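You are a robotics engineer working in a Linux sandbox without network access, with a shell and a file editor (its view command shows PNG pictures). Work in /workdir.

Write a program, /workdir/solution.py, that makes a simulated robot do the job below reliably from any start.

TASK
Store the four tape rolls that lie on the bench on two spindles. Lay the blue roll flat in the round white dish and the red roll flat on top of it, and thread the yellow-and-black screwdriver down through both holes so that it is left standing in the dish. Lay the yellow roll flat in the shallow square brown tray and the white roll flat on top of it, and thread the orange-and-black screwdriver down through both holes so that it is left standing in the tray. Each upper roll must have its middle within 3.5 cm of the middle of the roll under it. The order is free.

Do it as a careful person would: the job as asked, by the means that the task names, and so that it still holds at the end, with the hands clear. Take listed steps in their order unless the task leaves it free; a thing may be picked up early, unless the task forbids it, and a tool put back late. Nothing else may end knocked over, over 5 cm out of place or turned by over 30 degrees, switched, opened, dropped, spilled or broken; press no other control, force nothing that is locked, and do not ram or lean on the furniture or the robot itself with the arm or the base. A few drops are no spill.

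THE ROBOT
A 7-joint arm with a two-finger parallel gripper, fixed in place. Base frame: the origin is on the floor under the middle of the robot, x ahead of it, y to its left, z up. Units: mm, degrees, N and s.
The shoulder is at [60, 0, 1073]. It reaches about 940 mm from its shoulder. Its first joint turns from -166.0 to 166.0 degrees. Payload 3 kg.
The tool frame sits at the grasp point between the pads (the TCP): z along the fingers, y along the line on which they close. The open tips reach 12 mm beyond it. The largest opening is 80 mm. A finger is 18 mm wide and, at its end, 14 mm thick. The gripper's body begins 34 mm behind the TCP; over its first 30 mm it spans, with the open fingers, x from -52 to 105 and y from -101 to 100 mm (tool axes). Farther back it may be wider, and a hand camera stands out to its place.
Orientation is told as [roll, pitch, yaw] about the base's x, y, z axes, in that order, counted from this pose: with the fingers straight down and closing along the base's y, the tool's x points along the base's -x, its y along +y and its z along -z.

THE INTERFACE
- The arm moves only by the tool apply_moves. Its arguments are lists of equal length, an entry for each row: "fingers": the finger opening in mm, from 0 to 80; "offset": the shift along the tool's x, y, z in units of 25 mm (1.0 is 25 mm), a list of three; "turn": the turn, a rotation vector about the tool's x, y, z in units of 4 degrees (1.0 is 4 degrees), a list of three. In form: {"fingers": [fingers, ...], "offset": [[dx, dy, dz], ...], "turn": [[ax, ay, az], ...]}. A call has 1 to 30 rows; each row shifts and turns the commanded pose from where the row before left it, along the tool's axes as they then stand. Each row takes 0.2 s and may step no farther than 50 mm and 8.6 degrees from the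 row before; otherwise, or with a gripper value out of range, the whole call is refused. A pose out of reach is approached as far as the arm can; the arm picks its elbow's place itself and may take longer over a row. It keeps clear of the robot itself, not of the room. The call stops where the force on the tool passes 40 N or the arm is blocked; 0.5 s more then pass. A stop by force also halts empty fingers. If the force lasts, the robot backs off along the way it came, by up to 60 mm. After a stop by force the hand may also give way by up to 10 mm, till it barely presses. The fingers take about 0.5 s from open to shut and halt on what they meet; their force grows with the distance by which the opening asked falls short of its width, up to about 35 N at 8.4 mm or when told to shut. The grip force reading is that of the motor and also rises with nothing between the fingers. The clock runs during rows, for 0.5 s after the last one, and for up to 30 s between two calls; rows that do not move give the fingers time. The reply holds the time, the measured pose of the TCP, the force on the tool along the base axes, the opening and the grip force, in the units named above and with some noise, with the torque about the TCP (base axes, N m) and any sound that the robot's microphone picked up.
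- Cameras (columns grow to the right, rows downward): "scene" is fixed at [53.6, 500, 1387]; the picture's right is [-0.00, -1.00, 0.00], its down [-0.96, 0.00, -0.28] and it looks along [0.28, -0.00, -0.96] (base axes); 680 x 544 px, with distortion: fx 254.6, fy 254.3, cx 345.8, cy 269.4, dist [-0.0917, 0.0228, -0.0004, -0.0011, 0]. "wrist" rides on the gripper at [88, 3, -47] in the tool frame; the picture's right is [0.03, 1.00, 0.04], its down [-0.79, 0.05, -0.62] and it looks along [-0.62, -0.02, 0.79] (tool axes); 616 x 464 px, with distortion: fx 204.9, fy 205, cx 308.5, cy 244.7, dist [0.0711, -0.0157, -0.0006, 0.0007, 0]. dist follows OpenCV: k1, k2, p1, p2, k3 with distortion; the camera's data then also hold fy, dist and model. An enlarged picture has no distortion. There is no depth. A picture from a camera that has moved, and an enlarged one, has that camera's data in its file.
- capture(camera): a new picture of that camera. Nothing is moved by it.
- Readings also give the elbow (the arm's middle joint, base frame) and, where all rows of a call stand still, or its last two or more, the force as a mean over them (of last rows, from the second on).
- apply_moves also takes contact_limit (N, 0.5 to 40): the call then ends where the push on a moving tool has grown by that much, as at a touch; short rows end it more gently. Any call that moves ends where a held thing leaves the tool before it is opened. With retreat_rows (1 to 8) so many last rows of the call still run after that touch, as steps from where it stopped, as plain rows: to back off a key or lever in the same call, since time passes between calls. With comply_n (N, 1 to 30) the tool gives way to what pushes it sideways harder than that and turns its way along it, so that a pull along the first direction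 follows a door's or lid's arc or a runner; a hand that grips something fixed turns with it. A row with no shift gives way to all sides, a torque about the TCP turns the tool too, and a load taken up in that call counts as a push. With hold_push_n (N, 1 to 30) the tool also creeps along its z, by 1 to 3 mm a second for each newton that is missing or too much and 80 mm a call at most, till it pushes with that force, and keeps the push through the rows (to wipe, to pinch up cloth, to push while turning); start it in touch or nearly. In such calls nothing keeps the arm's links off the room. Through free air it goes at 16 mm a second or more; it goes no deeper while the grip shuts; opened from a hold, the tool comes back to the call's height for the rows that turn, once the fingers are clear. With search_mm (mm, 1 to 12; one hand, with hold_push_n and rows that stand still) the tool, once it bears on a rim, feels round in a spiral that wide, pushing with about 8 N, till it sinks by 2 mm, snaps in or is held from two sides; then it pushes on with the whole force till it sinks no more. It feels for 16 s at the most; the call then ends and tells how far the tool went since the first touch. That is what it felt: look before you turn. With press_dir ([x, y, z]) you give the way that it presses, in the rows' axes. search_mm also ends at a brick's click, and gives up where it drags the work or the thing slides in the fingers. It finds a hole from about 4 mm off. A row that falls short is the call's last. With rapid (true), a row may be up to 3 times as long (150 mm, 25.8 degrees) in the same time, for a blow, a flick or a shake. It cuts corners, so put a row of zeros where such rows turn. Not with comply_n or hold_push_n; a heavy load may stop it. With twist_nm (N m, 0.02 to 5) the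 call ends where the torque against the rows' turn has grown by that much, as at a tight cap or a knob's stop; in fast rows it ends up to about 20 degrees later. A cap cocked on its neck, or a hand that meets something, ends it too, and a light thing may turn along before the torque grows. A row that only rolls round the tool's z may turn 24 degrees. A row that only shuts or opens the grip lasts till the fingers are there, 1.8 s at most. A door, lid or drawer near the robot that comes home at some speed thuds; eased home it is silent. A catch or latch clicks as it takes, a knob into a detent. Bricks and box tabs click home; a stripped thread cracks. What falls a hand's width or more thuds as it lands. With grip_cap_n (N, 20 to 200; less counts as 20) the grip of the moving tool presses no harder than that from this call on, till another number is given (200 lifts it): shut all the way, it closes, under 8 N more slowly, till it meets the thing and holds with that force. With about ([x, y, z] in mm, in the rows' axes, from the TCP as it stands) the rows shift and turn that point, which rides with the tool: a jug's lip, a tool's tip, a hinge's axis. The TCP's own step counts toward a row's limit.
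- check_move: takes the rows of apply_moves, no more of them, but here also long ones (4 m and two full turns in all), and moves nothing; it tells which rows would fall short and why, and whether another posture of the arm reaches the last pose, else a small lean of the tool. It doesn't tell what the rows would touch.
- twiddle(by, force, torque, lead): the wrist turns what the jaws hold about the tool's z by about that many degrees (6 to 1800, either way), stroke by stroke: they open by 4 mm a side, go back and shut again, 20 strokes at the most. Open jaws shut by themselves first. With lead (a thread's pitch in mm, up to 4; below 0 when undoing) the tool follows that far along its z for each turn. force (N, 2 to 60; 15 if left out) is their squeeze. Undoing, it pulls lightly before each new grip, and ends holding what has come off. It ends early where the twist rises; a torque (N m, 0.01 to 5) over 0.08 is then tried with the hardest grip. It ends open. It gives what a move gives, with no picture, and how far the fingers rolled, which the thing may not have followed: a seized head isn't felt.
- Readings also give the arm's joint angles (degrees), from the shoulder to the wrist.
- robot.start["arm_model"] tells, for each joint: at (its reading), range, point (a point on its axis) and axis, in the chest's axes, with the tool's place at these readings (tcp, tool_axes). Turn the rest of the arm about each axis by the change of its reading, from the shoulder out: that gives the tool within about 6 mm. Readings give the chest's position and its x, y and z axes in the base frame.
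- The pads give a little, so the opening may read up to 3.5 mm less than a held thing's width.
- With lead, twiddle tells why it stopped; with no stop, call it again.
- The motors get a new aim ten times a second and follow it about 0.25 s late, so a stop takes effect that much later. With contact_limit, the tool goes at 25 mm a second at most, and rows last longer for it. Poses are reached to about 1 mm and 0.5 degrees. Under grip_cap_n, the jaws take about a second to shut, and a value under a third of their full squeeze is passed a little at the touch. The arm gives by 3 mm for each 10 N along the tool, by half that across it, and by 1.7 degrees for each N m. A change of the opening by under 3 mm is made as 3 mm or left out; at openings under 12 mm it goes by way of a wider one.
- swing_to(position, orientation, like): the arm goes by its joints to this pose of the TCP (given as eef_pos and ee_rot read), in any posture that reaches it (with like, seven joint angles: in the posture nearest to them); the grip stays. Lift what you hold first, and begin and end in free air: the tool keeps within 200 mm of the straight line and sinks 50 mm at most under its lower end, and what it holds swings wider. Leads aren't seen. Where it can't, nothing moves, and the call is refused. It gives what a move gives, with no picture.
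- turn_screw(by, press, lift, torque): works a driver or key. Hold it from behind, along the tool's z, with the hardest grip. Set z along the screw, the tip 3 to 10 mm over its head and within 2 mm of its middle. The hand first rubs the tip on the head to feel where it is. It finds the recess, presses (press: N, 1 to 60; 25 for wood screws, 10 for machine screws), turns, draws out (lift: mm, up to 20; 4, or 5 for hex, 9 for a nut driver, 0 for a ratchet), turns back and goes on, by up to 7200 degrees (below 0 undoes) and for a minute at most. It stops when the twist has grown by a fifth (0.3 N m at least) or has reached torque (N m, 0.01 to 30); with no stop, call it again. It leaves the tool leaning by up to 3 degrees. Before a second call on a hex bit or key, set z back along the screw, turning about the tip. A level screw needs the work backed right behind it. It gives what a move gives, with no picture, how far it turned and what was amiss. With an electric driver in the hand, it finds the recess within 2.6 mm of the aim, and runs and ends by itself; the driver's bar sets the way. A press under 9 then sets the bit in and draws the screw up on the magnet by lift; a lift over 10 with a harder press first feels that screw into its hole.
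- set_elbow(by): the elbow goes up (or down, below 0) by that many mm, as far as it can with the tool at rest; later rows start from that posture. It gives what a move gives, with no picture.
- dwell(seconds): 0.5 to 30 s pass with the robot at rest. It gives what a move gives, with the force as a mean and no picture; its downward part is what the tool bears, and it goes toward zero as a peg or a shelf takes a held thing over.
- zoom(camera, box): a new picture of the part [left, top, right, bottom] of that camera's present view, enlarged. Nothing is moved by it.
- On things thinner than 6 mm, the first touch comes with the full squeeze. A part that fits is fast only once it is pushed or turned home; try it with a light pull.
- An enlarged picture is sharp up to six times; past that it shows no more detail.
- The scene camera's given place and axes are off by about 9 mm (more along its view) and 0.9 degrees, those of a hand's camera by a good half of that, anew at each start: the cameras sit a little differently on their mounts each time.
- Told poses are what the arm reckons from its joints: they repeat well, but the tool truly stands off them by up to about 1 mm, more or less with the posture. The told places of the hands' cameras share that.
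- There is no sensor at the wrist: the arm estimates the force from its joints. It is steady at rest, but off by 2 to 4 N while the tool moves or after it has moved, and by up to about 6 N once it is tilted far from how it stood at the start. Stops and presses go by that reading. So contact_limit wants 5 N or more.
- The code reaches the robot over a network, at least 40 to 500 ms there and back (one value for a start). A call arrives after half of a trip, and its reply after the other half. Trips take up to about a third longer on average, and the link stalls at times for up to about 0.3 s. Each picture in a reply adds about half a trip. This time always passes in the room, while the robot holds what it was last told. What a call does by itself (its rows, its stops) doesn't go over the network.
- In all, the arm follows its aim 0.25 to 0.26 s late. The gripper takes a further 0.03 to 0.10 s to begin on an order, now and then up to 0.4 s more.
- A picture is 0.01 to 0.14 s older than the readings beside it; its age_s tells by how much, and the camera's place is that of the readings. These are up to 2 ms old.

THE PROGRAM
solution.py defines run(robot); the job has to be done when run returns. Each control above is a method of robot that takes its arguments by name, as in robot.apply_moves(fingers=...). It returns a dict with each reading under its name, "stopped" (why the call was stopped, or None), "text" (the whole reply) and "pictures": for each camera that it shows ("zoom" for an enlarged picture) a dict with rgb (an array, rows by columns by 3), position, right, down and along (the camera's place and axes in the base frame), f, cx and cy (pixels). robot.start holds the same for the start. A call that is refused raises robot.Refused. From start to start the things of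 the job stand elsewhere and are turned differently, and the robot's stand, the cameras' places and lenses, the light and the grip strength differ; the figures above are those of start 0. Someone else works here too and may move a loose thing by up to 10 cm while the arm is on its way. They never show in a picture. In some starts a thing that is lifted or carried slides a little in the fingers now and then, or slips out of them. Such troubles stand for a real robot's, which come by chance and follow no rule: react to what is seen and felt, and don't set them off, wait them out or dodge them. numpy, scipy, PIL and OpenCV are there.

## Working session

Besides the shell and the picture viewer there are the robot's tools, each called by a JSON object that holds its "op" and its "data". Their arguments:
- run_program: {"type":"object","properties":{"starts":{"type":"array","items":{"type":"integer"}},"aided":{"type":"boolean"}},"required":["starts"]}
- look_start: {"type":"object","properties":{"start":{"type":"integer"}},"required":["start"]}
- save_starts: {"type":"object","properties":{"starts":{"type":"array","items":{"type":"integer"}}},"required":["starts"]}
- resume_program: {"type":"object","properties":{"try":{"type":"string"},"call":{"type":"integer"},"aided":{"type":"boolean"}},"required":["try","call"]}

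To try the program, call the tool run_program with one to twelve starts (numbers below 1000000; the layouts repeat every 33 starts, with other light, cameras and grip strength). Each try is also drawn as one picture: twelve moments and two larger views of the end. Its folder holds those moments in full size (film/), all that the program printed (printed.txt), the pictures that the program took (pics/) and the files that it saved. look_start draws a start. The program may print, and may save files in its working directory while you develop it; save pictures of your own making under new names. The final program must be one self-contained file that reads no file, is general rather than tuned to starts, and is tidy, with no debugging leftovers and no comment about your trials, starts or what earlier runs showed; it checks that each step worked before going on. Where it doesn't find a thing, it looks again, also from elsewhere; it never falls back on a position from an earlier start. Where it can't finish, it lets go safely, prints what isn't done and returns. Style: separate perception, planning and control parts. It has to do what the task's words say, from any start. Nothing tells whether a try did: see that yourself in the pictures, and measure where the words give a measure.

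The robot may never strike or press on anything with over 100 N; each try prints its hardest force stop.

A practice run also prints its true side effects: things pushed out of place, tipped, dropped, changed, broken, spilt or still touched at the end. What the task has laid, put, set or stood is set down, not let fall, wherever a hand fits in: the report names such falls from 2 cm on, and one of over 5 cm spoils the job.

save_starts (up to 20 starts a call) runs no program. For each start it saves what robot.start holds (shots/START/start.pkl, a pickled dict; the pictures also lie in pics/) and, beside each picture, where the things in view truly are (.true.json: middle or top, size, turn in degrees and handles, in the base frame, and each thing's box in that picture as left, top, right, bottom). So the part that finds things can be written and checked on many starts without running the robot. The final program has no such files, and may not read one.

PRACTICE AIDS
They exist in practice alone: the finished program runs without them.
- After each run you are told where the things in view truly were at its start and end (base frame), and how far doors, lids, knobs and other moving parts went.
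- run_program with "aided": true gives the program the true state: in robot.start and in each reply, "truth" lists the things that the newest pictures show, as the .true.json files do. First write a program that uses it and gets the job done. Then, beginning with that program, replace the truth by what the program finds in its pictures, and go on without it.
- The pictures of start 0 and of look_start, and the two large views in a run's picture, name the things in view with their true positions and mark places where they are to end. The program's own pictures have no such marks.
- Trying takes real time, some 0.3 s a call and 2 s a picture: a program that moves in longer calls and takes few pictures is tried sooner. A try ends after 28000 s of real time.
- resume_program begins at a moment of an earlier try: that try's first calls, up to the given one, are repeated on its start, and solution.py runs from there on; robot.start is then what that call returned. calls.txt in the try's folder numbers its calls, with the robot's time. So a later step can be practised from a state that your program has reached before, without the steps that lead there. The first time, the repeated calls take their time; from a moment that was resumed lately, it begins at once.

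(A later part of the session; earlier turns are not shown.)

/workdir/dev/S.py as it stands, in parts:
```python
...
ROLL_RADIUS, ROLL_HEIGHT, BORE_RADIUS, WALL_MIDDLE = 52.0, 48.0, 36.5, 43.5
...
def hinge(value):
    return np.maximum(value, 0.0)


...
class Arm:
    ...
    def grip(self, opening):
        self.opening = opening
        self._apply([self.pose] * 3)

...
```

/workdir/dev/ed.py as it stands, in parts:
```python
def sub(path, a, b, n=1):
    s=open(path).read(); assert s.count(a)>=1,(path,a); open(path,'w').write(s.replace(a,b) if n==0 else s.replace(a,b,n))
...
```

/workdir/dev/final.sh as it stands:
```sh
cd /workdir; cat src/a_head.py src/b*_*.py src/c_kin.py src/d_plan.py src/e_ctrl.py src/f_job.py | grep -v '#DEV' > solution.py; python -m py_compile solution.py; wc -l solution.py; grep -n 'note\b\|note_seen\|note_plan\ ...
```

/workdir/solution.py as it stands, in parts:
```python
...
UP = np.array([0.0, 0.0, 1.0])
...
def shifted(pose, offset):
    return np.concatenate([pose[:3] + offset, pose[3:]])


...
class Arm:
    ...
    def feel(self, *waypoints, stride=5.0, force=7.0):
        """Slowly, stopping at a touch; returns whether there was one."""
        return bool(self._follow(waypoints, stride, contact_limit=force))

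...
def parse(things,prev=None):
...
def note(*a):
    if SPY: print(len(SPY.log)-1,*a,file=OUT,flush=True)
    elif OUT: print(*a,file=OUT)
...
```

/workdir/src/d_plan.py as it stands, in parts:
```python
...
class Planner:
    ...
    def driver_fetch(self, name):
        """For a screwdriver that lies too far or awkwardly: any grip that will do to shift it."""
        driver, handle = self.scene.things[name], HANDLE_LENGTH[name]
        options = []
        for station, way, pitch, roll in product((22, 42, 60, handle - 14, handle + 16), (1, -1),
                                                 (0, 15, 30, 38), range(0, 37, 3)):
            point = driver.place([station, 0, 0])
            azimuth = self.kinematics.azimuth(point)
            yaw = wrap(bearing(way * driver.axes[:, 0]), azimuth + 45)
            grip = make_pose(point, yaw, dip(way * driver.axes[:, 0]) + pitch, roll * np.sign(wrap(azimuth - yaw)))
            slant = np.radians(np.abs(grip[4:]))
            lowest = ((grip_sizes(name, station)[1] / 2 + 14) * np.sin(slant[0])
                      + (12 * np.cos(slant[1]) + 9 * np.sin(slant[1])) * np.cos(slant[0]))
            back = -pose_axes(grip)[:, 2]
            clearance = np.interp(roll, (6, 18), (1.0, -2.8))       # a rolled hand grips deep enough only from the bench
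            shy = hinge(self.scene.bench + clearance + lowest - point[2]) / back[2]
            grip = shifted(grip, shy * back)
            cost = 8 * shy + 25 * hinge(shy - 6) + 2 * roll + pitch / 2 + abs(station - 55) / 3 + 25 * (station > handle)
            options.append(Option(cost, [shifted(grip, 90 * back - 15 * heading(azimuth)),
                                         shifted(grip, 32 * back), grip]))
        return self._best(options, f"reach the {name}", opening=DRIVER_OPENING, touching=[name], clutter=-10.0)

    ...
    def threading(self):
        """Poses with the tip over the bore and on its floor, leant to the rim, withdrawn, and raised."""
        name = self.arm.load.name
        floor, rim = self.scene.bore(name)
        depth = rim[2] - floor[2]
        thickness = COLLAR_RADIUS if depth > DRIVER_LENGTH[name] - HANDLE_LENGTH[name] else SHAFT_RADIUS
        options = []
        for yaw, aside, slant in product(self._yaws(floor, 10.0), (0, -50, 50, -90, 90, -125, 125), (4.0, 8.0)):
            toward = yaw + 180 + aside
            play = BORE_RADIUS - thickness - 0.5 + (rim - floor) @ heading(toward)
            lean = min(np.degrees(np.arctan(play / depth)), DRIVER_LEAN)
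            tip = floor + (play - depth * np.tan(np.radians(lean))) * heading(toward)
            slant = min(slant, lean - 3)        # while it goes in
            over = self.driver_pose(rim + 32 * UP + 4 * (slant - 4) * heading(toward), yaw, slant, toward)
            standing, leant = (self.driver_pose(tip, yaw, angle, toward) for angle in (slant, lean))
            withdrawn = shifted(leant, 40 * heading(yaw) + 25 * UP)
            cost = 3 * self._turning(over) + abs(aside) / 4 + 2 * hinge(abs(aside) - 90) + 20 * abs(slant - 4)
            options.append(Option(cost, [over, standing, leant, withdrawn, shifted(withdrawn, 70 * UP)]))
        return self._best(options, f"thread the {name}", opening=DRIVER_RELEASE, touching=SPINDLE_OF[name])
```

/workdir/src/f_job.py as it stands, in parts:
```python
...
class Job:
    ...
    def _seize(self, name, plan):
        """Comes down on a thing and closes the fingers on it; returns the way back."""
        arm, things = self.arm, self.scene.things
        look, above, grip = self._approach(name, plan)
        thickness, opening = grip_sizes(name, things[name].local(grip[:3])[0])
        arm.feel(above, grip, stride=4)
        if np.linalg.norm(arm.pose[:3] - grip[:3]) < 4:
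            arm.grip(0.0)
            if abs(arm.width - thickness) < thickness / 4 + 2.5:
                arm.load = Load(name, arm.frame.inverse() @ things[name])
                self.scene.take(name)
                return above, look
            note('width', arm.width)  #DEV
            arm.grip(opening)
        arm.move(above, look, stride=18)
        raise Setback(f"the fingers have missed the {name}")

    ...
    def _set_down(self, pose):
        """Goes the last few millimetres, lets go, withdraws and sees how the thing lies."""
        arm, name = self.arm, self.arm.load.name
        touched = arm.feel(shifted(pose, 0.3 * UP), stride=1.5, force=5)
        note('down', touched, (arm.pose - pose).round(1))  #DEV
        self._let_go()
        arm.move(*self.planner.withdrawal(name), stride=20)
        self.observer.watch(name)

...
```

```bash
cd /workdir && cat dev/ed.py && cp -r src /tmp/src_027 && cat > /tmp/e.py <<'EOF'
from ed import *
sub('src/f_job.py', "if np.linalg.norm(arm.pose[:3] - grip[:3]) < 4:", "if np.linalg.norm(arm.pose[:3] - grip[:3]) < 6:")
sub('src/d_plan.py', "(1.0, -2.8))       # a rolled hand", "(1.0, -2.8))   # a rolled hand")
sub('src/d_plan.py', """            cost = 8 * shy + 25 * hinge(shy - 6) + 2 * roll + pitch / 2 + abs(station - 55) / 3 + 25 * (station > handle)
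""", """            cost = (8 * shy + 25 * hinge(shy - 6) + 2 * roll + pitch / 2
                    + abs(station - 55) / 3 + 25 * (station > handle))
""")
sub('src/d_plan.py', "play = BORE_RADIUS - thickness - 0.5 +", "play = BORE_RADIUS - thickness - 1.5 +")
EOF
dev/py /tmp/e.py; diff -r src /tmp/src_027; cat src/b1_view.py src/c_kin.py
```

```text
def sub(path, a, b, n=1):
    s=open(path).read(); assert s.count(a)>=1,(path,a); open(path,'w').write(s.replace(a,b) if n==0 else s.replace(a,b,n))
def between(path,a,b,new):
    s=open(path).read(); i=s.index(a); j=s.index(b,i); open(path,'w').write(s[:i]+new+s[j:])
diff -r src/d_plan.py /tmp/src_027/d_plan.py
376c376
<             clearance = np.interp(roll, (6, 18), (1.0, -2.8))   # a rolled hand grips deep enough only from the bench
---
>             clearance = np.interp(roll, (6, 18), (1.0, -2.8))       # a rolled hand grips deep enough only from the bench
379,380c379
<             cost = (8 * shy + 25 * hinge(shy - 6) + 2 * roll + pitch / 2
<                     + abs(station - 55) / 3 + 25 * (station > handle))
---
>             cost = 8 * shy + 25 * hinge(shy - 6) + 2 * roll + pitch / 2 + abs(station - 55) / 3 + 25 * (station > handle)
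423c422
<             play = BORE_RADIUS - thickness - 1.5 + (rim - floor) @ heading(toward)
---
>             play = BORE_RADIUS - thickness - 0.5 + (rim - floor) @ heading(toward)
diff -r src/f_job.py /tmp/src_027/f_job.py
298c298
<         if np.linalg.norm(arm.pose[:3] - grip[:3]) < 6:
---
>         if np.linalg.norm(arm.pose[:3] - grip[:3]) < 4:
# ======================================================================================
# Perception
# ======================================================================================

# A picture of the hand camera, and the corners of each convex body that the hand held before it.
Shot = namedtuple("Shot", "picture screens")


class View:
    """A shot made ready for measuring; `mount` corrects the told place of its camera."""

    def __init__(self, shot, mount):
        picture = shot.picture
        axes = np.column_stack([picture["right"], picture["down"], picture["along"]])
        self.told = Frame(picture["position"], Rotation.from_matrix(axes).as_matrix())
        self.camera = self.told @ mount
        self.focus = np.array([picture["f"], picture.get("fy", picture["f"])])
        self.centre = np.array([picture["cx"], picture["cy"]]) - 0.5
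        self.distortion = np.array(picture.get("dist", np.zeros(5)), float)
        self.rgb = cv2.GaussianBlur(np.asarray(picture["rgb"], np.float32), (0, 0), 0.6)
        self.clear = np.pad(np.ones(np.subtract(self.rgb.shape[:2], 4), np.float32), 2)
        self.lowest = -np.inf
        self._hide(shot.screens)

    def _hide(self, screens):
        for corners in screens:
            pixels = np.clip(self.project(corners), -9999, 9999).astype(np.int32)
            cv2.fillConvexPoly(self.clear, cv2.convexHull(pixels), 0.0)

    def without(self, screens=(), lowest=-np.inf):
        """The same view, less what further screens hide and what lies under a height."""
        view = copy(self)
        view.clear, view.lowest = self.clear.copy(), lowest
        view._hide(screens)
        return view

    def project(self, points):
        x, y, depth = np.moveaxis(self.camera.local(points), -1, 0)
        x, y = x / np.maximum(depth, 1.0), y / np.maximum(depth, 1.0)
        k1, k2, p1, p2, k3 = self.distortion
        square = np.minimum(x * x + y * y, 4.0)
        factor = 1 + square * (k1 + square * (k2 + square * k3)) + np.clip(2 * (p1 * y + p2 * x), -0.1, 0.1)
        return np.stack([x * factor + p2 * square, y * factor + p1 * square], -1) * self.focus + self.centre

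    def colours(self, points):
        """The colours in the direction of points [..., 3], and which of them are in clear view."""
        shape = points.shape[:-1]
        pixels = np.clip(self.project(points), -9, 9999).reshape(len(points), -1, 2).astype(np.float32)
        rgb = cv2.remap(self.rgb, pixels, None, cv2.INTER_LINEAR, borderMode=cv2.BORDER_REPLICATE)
        clear = cv2.remap(self.clear, pixels, None, cv2.INTER_LINEAR) > 0.99
        return rgb.reshape(*shape, 3), clear.reshape(shape) & (points[..., 2] > self.lowest)


def level_grid(frame, x_range, y_range, step):
    """Points [rows, columns, 3] in the frame's xy plane; x runs along the columns."""
    x, y = np.meshgrid(np.arange(*x_range, step), np.arange(*y_range, step))
    return frame.place(np.dstack([x, y, np.zeros_like(x)]))


# ---- depth from a moving camera ----

def fine_detail(view, grid):
    """The view's detail on a grid, free of exposure and soft shadows; a fourth channel tells what is in view."""
    rgb, clear = view.colours(grid)
    fine, coarse = (cv2.GaussianBlur(np.log(rgb + 18.0), (0, 0), sigma) for sigma in (0.7, 2.0))
    return np.dstack([fine - coarse, cv2.erode(clear.astype(np.float32), np.ones((7, 7)))])


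def local_energy(detail):
    return cv2.GaussianBlur(cv2.transform(detail * detail, np.float32([[1, 1, 1, 0]])), (0, 0), 2.0)


def stereo_points(views):
    """Points on edges and texture, from views that differ from the first by a level shift."""
    camera, depth, step = views[0].camera, 400.0, 2.0
    plane = Frame(camera.origin - depth * UP, turn(bearing(camera.axes[:, 2]) * UP))
    grid = level_grid(plane, (-80, 900), (-660, 660), step)
    reference, *others = (fine_detail(view, grid) for view in views)
    energy = local_energy(reference)
    baselines = [((view.camera.origin - camera.origin) @ plane.axes)[:2] / step for view in views[1:]]
    pace = 0.6 / np.linalg.norm(baselines[0])
    scales = np.arange(0.6, 2.7, pace)                      # the plane's depth over a point's
    costs = np.zeros((len(scales), *energy.shape), np.float32)
    for (cost, scale), (other, baseline) in product(zip(costs, scales), zip(others, baselines)):
        moved = cv2.warpAffine(other, np.column_stack([np.eye(2), (scale - 1) * baseline]), energy.shape[::-1])
        mismatch = local_energy(moved - reference) / (energy + local_energy(moved) + 1e-6)
        cost += np.where(moved[..., 3] > 0.99, mismatch, 0.4) / len(others)
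    best = costs[1:-1].argmin(0).astype(np.int16) + 1
    before, least, after = (np.take_along_axis(costs, best[None] + k, 0)[0] for k in (-1, 0, 1))
    costs[np.abs(np.arange(len(costs), dtype=np.int16)[:, None, None] - best) <= 5] = np.inf
    sure = ((reference[..., 3] > 0.99) & (least < np.minimum(before, after)) & (least < 0.3)
            & (costs.min(0) > 1.3 * least + 0.05))
    sure = cv2.filterSpeckles(np.where(sure, best, -9).astype(np.int16), -9, 40, 1)[0] > 0
    scale = scales[best[sure]] + pace * (before - after)[sure] / (before + after - 2 * least)[sure] / 2
    return camera.origin + (grid[sure] - camera.origin) / scale[:, None]


def commonest_height(points):
    heights = np.sort(points[:, 2])
    ends = np.searchsorted(heights, heights + 12.0)
    first = np.argmax(ends - np.arange(len(heights)))
    return float(np.median(heights[first:ends[first]]))


def thinned(points, cell, least):
    """The middles of the cells that hold at least that many points."""
    cells, counts = np.unique(np.floor(points / cell), axis=0, return_counts=True)
    return (cells[counts >= least] + 0.5) * cell


def obstacle_points(points):
    """The points thinned out, less stray ones, and with the plain faces between their upper edges filled in."""
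    points = thinned(points, 10.0, 6)
    points = points[cKDTree(points).query_ball_point(points, 45.0, return_length=True) >= 7]
    stacks = cKDTree(points[:, :2]).query_ball_point(points[:, :2], 15.0)
    crests = points[points[:, 2] > [points[stack, 2].max() - 15 for stack in stacks]]
    pairs = cKDTree(crests).query_pairs(140.0, output_type="ndarray")
    return np.vstack([points, thinned(crests[pairs].mean(1), 10.0, 4)])


# ======================================================================================
# Planning
# ======================================================================================

class Kinematics:
    """The arm's model, evaluated for many postures at once."""

    def __init__(self, start):
        model = start["arm_model"]
        chest = Frame(start["chest position"], np.array(start["chest axes"]).T)
        self.home = np.array(model["at"])
        self.limits = np.array(model["range"])
        self.points = chest.place(model["point"])
        self.axes = unit(np.array(model["axis"]) @ chest.axes.T)
        self.tool = chest @ Frame(model["tcp"], np.array(model["tool_axes"]).T)
        self.shoulder, elbow, wrist = self.points[[0, 3, 5]]
        bend = np.degrees(np.arccos(unit(elbow - self.shoulder) @ unit(wrist - elbow)))
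        self.limits[3, 0] = self.home[3] - bend + 2.0      # the elbow never goes past straight

    def azimuth(self, point):
        return bearing(np.asarray(point[:3]) - self.shoulder)

    def forward(self, joints):
        """Tool positions, tool axes, joint points and joint axes of postures [n, 7]."""
        rotation = np.tile(np.eye(3), (len(joints), 1, 1))
        shift = np.zeros((len(joints), 3))
        points, axes = [], []
        for point, axis, angle in zip(self.points, self.axes, (joints - self.home).T):
            points.append(rotation @ point + shift)
            axes.append(rotation @ axis)
            rotation = rotation @ turn(angle[:, None] * axis)
            shift = points[-1] - rotation @ point
        return (rotation @ self.tool.origin + shift, rotation @ self.tool.axes,
                np.stack(points, 1), np.stack(axes, 1))

    def follow(self, joints, poses):
        """Postures reached from `joints` by the least motion, and by how much each falls short."""
        lever = 200.0
        wanted = pose_axes(poses)
        for rounds_left in (3, 2, 1, 0):
            position, axes, joint_points, joint_axes = self.forward(joints)
            twist = Rotation.from_matrix(wanted @ axes.transpose(0, 2, 1)).as_rotvec()
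            error = np.hstack([poses[:, :3] - position, lever * twist])
            if not rounds_left:
                break
            jacobian = np.concatenate([np.cross(joint_axes, position[:, None] - joint_points),
                                       lever * joint_axes], 2)
            normal = jacobian.transpose(0, 2, 1) @ jacobian + 60.0 * np.eye(6)
            step = np.degrees(jacobian @ np.linalg.solve(normal, error[..., None]))[..., 0]
            step /= np.maximum(np.abs(step).max(1, keepdims=True) / 15.0, 1.0)
            joints = np.clip(joints + step, *self.limits.T)
        return joints, np.linalg.norm(error, axis=1)

    def room(self, joints):
        """How far each posture is from the nearest end of a joint's range, the straight elbow aside."""
        room = np.abs(joints[..., None] - self.limits)
        room[:, 3, 0] = np.inf
        return room.min((1, 2))

    def wrist_and_forearm(self, joints):
        """Spheres [n, m, 4] round the wrist and forearm, and the reach that is left in the arm."""
        _, _, points, axes = self.forward(joints)
        elbow, wrist, along, side = points[:, 3], points[:, 5], axes[:, 4], axes[:, 5]
        layout = np.array([(0, 0, 58), (0, 45, 58), (0, 85, 56), (70, 80, 54), (140, 55, 58),
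                           (210, 15, 66), (290, 0, 66)], float)
        centres = (wrist[:, None] - layout[:, :1] * along[:, None] + layout[:, 1:2] * side[:, None])
        radii = np.broadcast_to(layout[:, 2:], centres.shape[:2] + (1,))
        spare = (np.linalg.norm(elbow - self.shoulder, axis=1) + np.linalg.norm(wrist - elbow, axis=1)
                 - np.linalg.norm(wrist - self.shoulder, axis=1))
        return np.concatenate([centres, radii], 2), spare
```

```bash
cd /workdir && cat src/b2_shapes.py; cat dev/tail.py | head -120; cat dev/build.sh
```

```text
# ---- what the things look like ----

PAINTS = {  # hue, its tolerance, range of saturation, range of brightness against the surroundings
    "blue": (222, 25, (0.35, 1.0), (0.0, 9.0)),
    "red": (0, 14, (0.50, 1.0), (0.0, 9.0)),
    "yellow": (51, 15, (0.36, 1.0), (0.5, 9.0)),
    "orange": (19, 11, (0.45, 1.0), (0.5, 9.0)),
    "brown": (29, 11, (0.45, 1.0), (0.0, 9.0)),
    "card": (25, 25, (0.35, 1.0), (0.0, 1.0)),
    "white": (0, 180, (0.0, 0.33), (1.0, 9.0)),
    "black": (0, 180, (0.0, 0.50), (0.0, 0.6)),
}

# Points on a thing's edges, the directions across and along them, the number of the edge that each
# belongs to, its patches (pairs of a paint and some points that have it), and whether it is dark,
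# so that the picture grows lighter across each edge.
Looks = namedtuple("Looks", "edges across along numbers patches dark")


def paint_match(paint, rgb, surroundings):
    """From 0 to 1: how well each colour passes for that paint."""
    hsv = cv2.cvtColor(rgb.reshape(1, -1, 3), cv2.COLOR_RGB2HSV).reshape(rgb.shape)
    hue, tolerance, saturations, brightnesses = PAINTS[paint]
    brightness = hsv[..., 2] / (surroundings + 1.0)
    misses = (hinge(np.abs(wrap(hsv[..., 0] - hue)) - tolerance) / 8,
              np.abs(hsv[..., 1] - np.clip(hsv[..., 1], *saturations)) / 0.14,
              np.abs(brightness - np.clip(brightness, *brightnesses)) / 0.25)
    return hinge(1 - sum(misses))


def circle(radius, height, count=60):
    angles = np.arange(count) * 360.0 / count
    return radius * heading(angles) + height * UP, heading(angles), heading(angles + 90)


def straight(points, across, along):
    return points, np.broadcast_to(across, points.shape), np.broadcast_to(along, points.shape)


def joined(edges):
    return [np.vstack(parts) for parts in zip(*edges)]


def part_of(edge, chosen):
    return [part[chosen] for part in edge]


def roll_looks(paint, eye, held):
    core, rim, foot = circle(CORE_RADIUS, ROLL_HEIGHT), circle(ROLL_RADIUS, ROLL_HEIGHT), circle(ROLL_RADIUS, 0)
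    near = rim[1] @ eye > ROLL_RADIUS
    wall = circle(ROLL_RADIUS, ROLL_HEIGHT - 14)[0][rim[1] @ eye > ROLL_RADIUS + eye[2] / 8]
    if held:
        return [part_of(core, core[1] @ eye > 0), part_of(foot, near), part_of(rim, rim[1] @ eye > -15)], []
    if eye[2] < ROLL_HEIGHT + 0.25 * np.hypot(*eye[:2]) and near.any():     # from the side, only its outline shows
        graze = np.degrees(np.arccos(ROLL_RADIUS / np.hypot(*eye[:2])))
        return [straight(ROLL_RADIUS * out + np.outer(np.linspace(8, ROLL_HEIGHT - 4, 14), UP), out, UP)
                for out in heading(bearing(eye) + np.array([-graze, graze]))] + [part_of(foot, near)], []
    face = circle((ROLL_RADIUS + CORE_RADIUS) / 2, ROLL_HEIGHT, 30)[0]
    bore = circle(BORE_RADIUS, ROLL_HEIGHT - 14, 30)[0]
    return [core, part_of(rim, ~near)], [(paint, face if paint == "white" else np.vstack([face, wall])),
                                         ("card", bore[np.argsort(bore @ eye)[:10]])]


def dish_looks(paint):
    return ([circle(DISH_RADIUS, DISH_HEIGHT, 90)],
            [(paint, np.vstack([circle(radius, DISH_HEIGHT, 10)[0] for radius in (14, 30, 47)]))])


def tray_looks(paint, eye):
    edges = []
    for across, along in zip(*circle(1, 0, 4)[1:]):
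        foot = (across + np.linspace(-0.93, 0.93, 20)[:, None] * along) * [*TRAY_HALF, 0]
        rim = foot + TRAY_HEIGHT * UP
        if (eye - foot[0]) @ across > 0:
            edges.append(joined([straight(foot, across, along), straight(rim[::3], -across, along)]))
        else:
            edges.append(straight(rim - TRAY_WALL * across, across, along))
    return edges, [(paint, level_grid(Frame(TRAY_HEIGHT * UP), (-66, 67), (-55, 56), 22).reshape(-1, 3))]


def driver_looks(paint, eye, handle, length):
    axis, front = heading(0.0), unit(eye * [0, 1, 1])
    side = np.cross(axis, front)

    def skin(shares, angles):
        shares, angles = (a.reshape(-1, 1) for a in np.meshgrid(shares, np.radians(angles)))
        radii = np.interp(shares, *zip(*HANDLE_PROFILE))
        return shares * handle * axis + radii * (np.cos(angles) * front + np.sin(angles) * side)

    edges = []
    for sign, border, (share, radius) in zip((-1, 1), BLACK_BAND, CAPS):
        ray = unit(share * handle * axis - eye)
        ahead = sign * unit(axis - ray[0] * ray)
        ball = Frame(share * handle * axis, np.column_stack([ahead, side, ray]))
        points, across, along = part_of(circle(radius, 0, 24), np.arange(-6, 7))
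        edges += [(ball.place(points), -across @ ball.axes.T, along @ ball.axes.T),
                  straight(skin(border, np.linspace(-35, 35, 8)), ahead, side)]
    shaft = np.linspace(handle + 12, length - 8, 10)[:, None] * axis
    shaft = shaft[(np.linalg.norm(np.cross(ball.origin - eye, unit(shaft - eye)), axis=1) > radius + 2) | (ray[0] < 0)]
    graze = np.degrees(np.arccos(HANDLE_RADIUS / max(eye @ front, HANDLE_RADIUS)))
    edges += [straight(points, sign * side, axis) for sign in (-1, 1)
              for points in (skin(np.linspace(0.2, 0.72, 12), sign * graze), shaft + 2.5 * sign * side)]
    return [joined(edges)], [(paint, skin(0.09, (-50, -30, 30, 50))),
                             ("black", skin(np.linspace(0.26, 0.66, 6), (-40, 0, 40))),
                             (paint, skin((0.83, 0.9), (-40, -15, 15, 40)))]


def looks(name, eye, held=False):
    """The look of a thing from `eye`, all in the thing's own frame."""
    paint = name.split()[0]
    if name in DRIVERS:
        edges, patches = driver_looks(paint, eye, HANDLE_LENGTH[name], DRIVER_LENGTH[name])
    elif name in ROLLS:
        edges, patches = roll_looks(paint, eye, held)
    else:
        edges, patches = dish_looks(paint) if name == DISH else tray_looks(paint, eye)
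    numbers = np.repeat(np.arange(len(edges)), [len(edge[0]) for edge in edges])
    return Looks(*joined(edges), numbers, patches, name == TRAY)


# ---- fitting a thing to a picture ----

# Ways in which a thing may move: 0 to 2 are shifts along x, y and z, 3 to 5 turns about them.
SLIDE, SLIDE_AND_SPIN, SHIFT, BETWEEN_PADS, ANY_MOTION = (0, 1), (0, 1, 5), (0, 1, 2), (0, 1, 2, 4, 5), range(6)

Sighting = namedtuple("Sighting", "score frame seen")


def contrast(change, only_lighter=False):
    return np.linalg.norm(hinge(change) if only_lighter else change, axis=-1)


def trace_edges(look, frame, view, reach):
    """For each edge point: how far off the picture has its edge, how clear that is, and if it is in view."""
    offsets = np.linspace(-reach, reach, 33)
    lines = look.edges[:, None] + offsets[:, None] * look.across[:, None]
    rgb, clear = view.colours(frame.place([lines + aside * look.along[:, None] for aside in (-2.0, 0.0, 2.0)]))
    across = contrast(np.gradient(rgb.mean(0), offsets, axis=1), look.dark)
    along = contrast(rgb[2] - rgb[0]) / 4.0
    across, along = (cv2.GaussianBlur(slopes, (7, 1), 1.3) for slopes in (across, along))
    first, last = (view.project(frame.place(lines[:, end])) for end in (0, -1))
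    pixel = 2 * reach / (np.linalg.norm(last - first, axis=1) + 1.0)
    sharpness = (across - 2 * along) * (np.clip(pixel, 0.8, 2.0) / (rgb[1].max((1, 2)) + 30))[:, None]
    crest = (across[:, 1:-1] >= across[:, :-2]) & (across[:, 1:-1] > across[:, 2:])
    peaks, offsets = hinge(sharpness[:, 1:-1]) * crest, offsets[1:-1]
    best = (peaks * np.exp(-(offsets / reach) ** 2)).argmax(1)
    seen = clear[1, :, 10:-10].all(1)
    return offsets[best], seen * np.clip((peaks[np.arange(len(best)), best] - 0.015) / 0.06, 0, 1), seen


def fit(name, frame, view, freedom, tool=None):
    """Moves the frame, in the ways that `freedom` allows, until the thing's edges lie on the picture's.

    The ways are along and about the base's axes, or the tool's if that holds the thing.
    """
    eye, lever = view.camera.origin, 50.0
    ways = np.kron(np.eye(2), tool.axes if tool else np.eye(3))[:, freedom]
    for reach in (12.0 if name in DRIVERS else 9.0, 8.0, 6.0, 5.0, 3.5, 3.5)[2 if tool else 0:]:
        look = looks(name, frame.local(eye), bool(tool))
        offsets, strength, _ = trace_edges(look, frame, view, reach)
        points = frame.place(look.edges)
        found = frame.place(look.edges + offsets[:, None] * look.across)
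        normals = unit(np.cross(found - eye, look.along @ frame.axes.T))
        misses = ((found - points) * normals).sum(1)
        pivot = points.mean(0)
        effects = np.hstack([normals, np.cross(points - pivot, normals) / lever]) @ ways
        weights = strength
        for spread in (reach / 2, reach / 4, reach / 6, reach / 6):
            weighted = effects.T * weights
            change = np.linalg.solve(weighted @ effects + 0.02 * np.eye(len(freedom)), weighted @ misses)
            weights = strength / (1 + ((misses - effects @ change) / spread) ** 2)
        motion = ways @ np.clip(change, -12, 12)
        spin = turn(np.degrees(motion[3:] / lever))
        frame = Frame(pivot + motion[:3] + spin @ (frame.origin - pivot), spin @ frame.axes)
    return frame


def rate(name, frame, view, held=False):
    """How well the picture bears out each edge and patch of the thing, and how much of it is in view."""
    look = looks(name, frame.local(view.camera.origin), held)
    offsets, clearness, seen = trace_edges(look, frame, view, 6.0)
    borne_out = np.bincount(look.numbers, clearness / (1 + (offsets / 2.2) ** 4))
    edge_scores = (borne_out + 0.5) / (np.bincount(look.numbers, seen) + 1.5)
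    around = level_grid(Frame(frame.place(look.edges.mean(0))), (-100, 101), (-100, 101), 20)
    surroundings = np.median(view.colours(around)[0].max(2))
    paint_scores = []
    for paint, points in look.patches:
        rgb, clear = view.colours(frame.place(points))
        paint_scores.append((paint_match(paint, rgb, surroundings) @ clear + 0.1) / (clear.sum() + 0.15))
    rate.last = gmean(edge_scores), paint_scores, surroundings  #DEV
    telling = 1.0 if look.patches or held else 0.3      # a bare outline confirms a thing, but does not find one
    return Sighting(gmean(edge_scores) * np.prod(paint_scores) ** 0.7, frame, telling * seen.mean())




import pickle,time,traceback,itertools
KEY={'blue roll':'blue','red roll':'red','yellow roll':'yellow','white roll':'white',DISH:'dish',TRAY:'tray',DRIVERS[0]:'sy',DRIVERS[1]:'so'}
def parse(things,prev=None):
    o={};rolls=[]
    for x in things:
        n=x['name']
        if n=='parcel tape roll': rolls.append(x)
        elif n=='trinket dish' and 'centre' in x:o['dish']=x
        elif n=='brown tray':o['tray']=dict(x,centre=x['top'])
        elif n=='tray':o['tray']=x
        elif n=='flat screwdriver':o['sy']=x
        elif n=='cross screwdriver':o['so']=x
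    names=['blue','red','yellow','white']
    if 0<len(rolls)<4 and prev and all(k in prev for k in names):
        names=min(itertools.combinations(names,len(rolls)),key=lambda c:sum(np.linalg.norm(np.subtract(prev[k]['centre'],r['centre']))**.3 for k,r in zip(c,rolls)))
    for k,r in zip(names,rolls):o[k]=r
    return o
def true_frame(n,x,B,tool=None):
    c=np.array(x['centre'],float); A=turn([0,0,x['yaw']])
    if n in DRIVERS:
        if x['tilt']<2 and c[2]<B+18: return lying(n,[*(c-A[:,0]*DRIVER_LENGTH[n]/2)[:2],B],x['yaw'])
        if tool is not None: c=c+3.2*tool.axes[:,2]
        d=unit(c-np.array(x['handles'][0])); A=turn(bearing(d)*UP)@turn([0,-np.degrees(np.arcsin(d[2])),0])
        return Frame(c-A[:,0]*DRIVER_LENGTH[n]/2,A)
    return Frame([c[0],c[1],c[2]-24 if n in ROLLS else B],A)
class Spy:
    def __init__(s,r):
        s.r=r; s.start=r.start; s.Refused=r.Refused; s.t=parse(r.start.get('truth',[])); s.job=None
        s.log=[('start',{},{k:(v if k!='pictures' else {c:{a:b for a,b in p.items() if a!='rgb'} for c,p in v.items()}) for k,v in r.start.items()})]
        s.B=s.t['dish']['foot_top_z'][0] if 'dish' in s.t else 0
    def __getattr__(s,n):
        def f(**kw):
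            rep=getattr(s.r,n)(**kw); s.t.update(parse(rep.get('truth',[]),s.t)); j=s.job
            tag='/'.join(x.name for x in traceback.extract_stack() if x.name[0]=='_' and x.name not in('_run_module_as_main','_run_code','_attempt','_bring','_apply','_follow') or x.name in('find','feel','grip'))
            if n=='capture': kw=dict(kw,state=dict(things={k:(v.origin,v.axes) for k,v in j.scene.things.items()},load=j.arm.load and (j.arm.load.name,j.arm.load.frame.origin,j.arm.load.frame.axes),bench=j.scene.bench,front=j.scene.front and (j.scene.front.origin,j.scene.front.axes),mount=(j.scene.mount.origin,j.scene.mount.axes)),true=dict(s.t))
            s.log.append((n,dict(kw,tag=tag),{k:(v if k!='pictures' else {c:{a:b for a,b in p.items() if a!='rgb'} for c,p in v.items()}) for k,v in rep.items()}))
            if rep.get('stopped'): note('stopped',tag,rep['stopped'][:90])
            return rep
        return f
SPY=None; OUT=None
def note(*a):
    if SPY: print(len(SPY.log)-1,*a,file=OUT,flush=True)
    elif OUT: print(*a,file=OUT)
def true_error(name,frame,tool=None):
    if not SPY or KEY[name] not in SPY.t: return ''
    x=SPY.t[KEY[name]]; t=true_frame(name,x,SPY.B,tool)
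    if name in DRIVERS: return 'err %s tip %s'%((frame.place([37,0,0])-t.place([37,0,0])).round(1),(frame.place([210,0,0])-t.place([210,0,0])).round(1))
    return 'err %s tilt %.1f/%s'%((frame.place(24*UP)-t.place(24*UP)).round(1),frame.tilt(),x.get('tilt'))
def note_seen(name,best):
    note(' seen',name,*(('%.2f %.2f'%(best.score,best.seen),best.frame.origin.round(),true_error(name,best.frame)) if best else ['NONE']))
def note_held(name,tool,held,best):
    f=tool.inverse()@best.frame
    note(' held',name,'%.2f %.2f'%(best.score,best.seen),held.origin.round(1),f.origin.round(1),true_error(name,best.frame,tool),'| was',true_error(name,tool@held,tool))
def note_plan(planner,purpose,costs,paths):
    note(' plan',purpose,'cost %.0f'%costs.min(),'ok %d/%d'%(np.isfinite(costs).sum(),len(costs)),paths[np.argmin(costs)][-1 if purpose!='travel' else 0].round(),'cpu %.0f'%time.process_time())
np.set_printoptions(suppress=True,linewidth=200)
real_run=run; real_init=Job.__init__
def spy_init(self,robot): real_init(self,robot); robot.job=self
def run(robot):
    global SPY,OUT
    SPY=Spy(robot); OUT=open('dev.txt','w'); Job.__init__=spy_init
    try: real_run(SPY)
    except Exception: note(traceback.format_exc()); print(traceback.format_exc()[-600:])
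    finally:
        note('END',{k:(np.round(v['centre']).tolist(),v.get('tilt')) for k,v in SPY.t.items()},'bench err %.1f'%(SPY.job.scene.bench-SPY.B))
        OUT.close(); pickle.dump(SPY.log,open('log.pkl','wb')); np.save('tall.npy',SPY.job.scene.tall.data)
cd /workdir; cat src/a_head.py src/b*_*.py src/c_kin.py src/d_plan.py src/e_ctrl.py src/f_job.py dev/tail.py > dev/S.py; cp dev/S.py solution.py
```

```bash
cd /workdir && sh dev/final.sh && python - <<'EOF'
import ast,re
s=open('/workdir/solution.py').read()
t=ast.parse(s)
names=set()
for n in ast.walk(t):
    if isinstance(n,(ast.FunctionDef,ast.ClassDef)): names.add(n.name)
    elif isinstance(n,ast.Name) and isinstance(n.ctx,ast.Store): names.add(n.id)
    elif isinstance(n,ast.Attribute) and isinstance(n.ctx,ast.Store): names.add(n.attr)
    elif isinstance(n,ast.alias): names.add(n.asname or n.name)
    elif isinstance(n,ast.arg): names.add(n.arg)
print([n for n in names if len(re.findall(r'\b'+re.escape(n)+r'\b',s))<2])
# unused locals / args
for f in ast.walk(t):
    if isinstance(f,ast.FunctionDef):
        st={n.id for n in ast.walk(f) if isinstance(n,ast.Name) and isinstance(n.ctx,ast.Store)}|{a.arg for a in f.args.args}
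        ld={n.id for n in ast.walk(f) if isinstance(n,ast.Name) and isinstance(n.ctx,ast.Load)}
        u=st-ld-{'_'}
        if u: print(f.name,u)
EOF
```

```text
1835 solution.py
['__matmul__']
stereo_points {'cost'}
_set_down {'touched'}
```

```bash
cd /workdir && cat > /tmp/e.py <<'EOF'
from ed import *
sub('src/f_job.py', "        touched = arm.feel(shifted(pose, 0.3 * UP), stride=1.5, force=5)\n        note('down', touched, ", "        arm.feel(shifted(pose, 0.3 * UP), stride=1.5, force=5)\n        note('down', ")
EOF
dev/py /tmp/e.py; sh dev/final.sh; tail -5 solution.py
```

```text
1835 solution.py
        job.run()
    except Exception as error:      # whatever it is, the hand is still to be emptied and taken clear
        print(f"The job cannot go on: {error}.")
    missing = job.finish()
    print("Not in place: " + ", ".join(missing) + "." if missing else "Both spindles are complete.")
```

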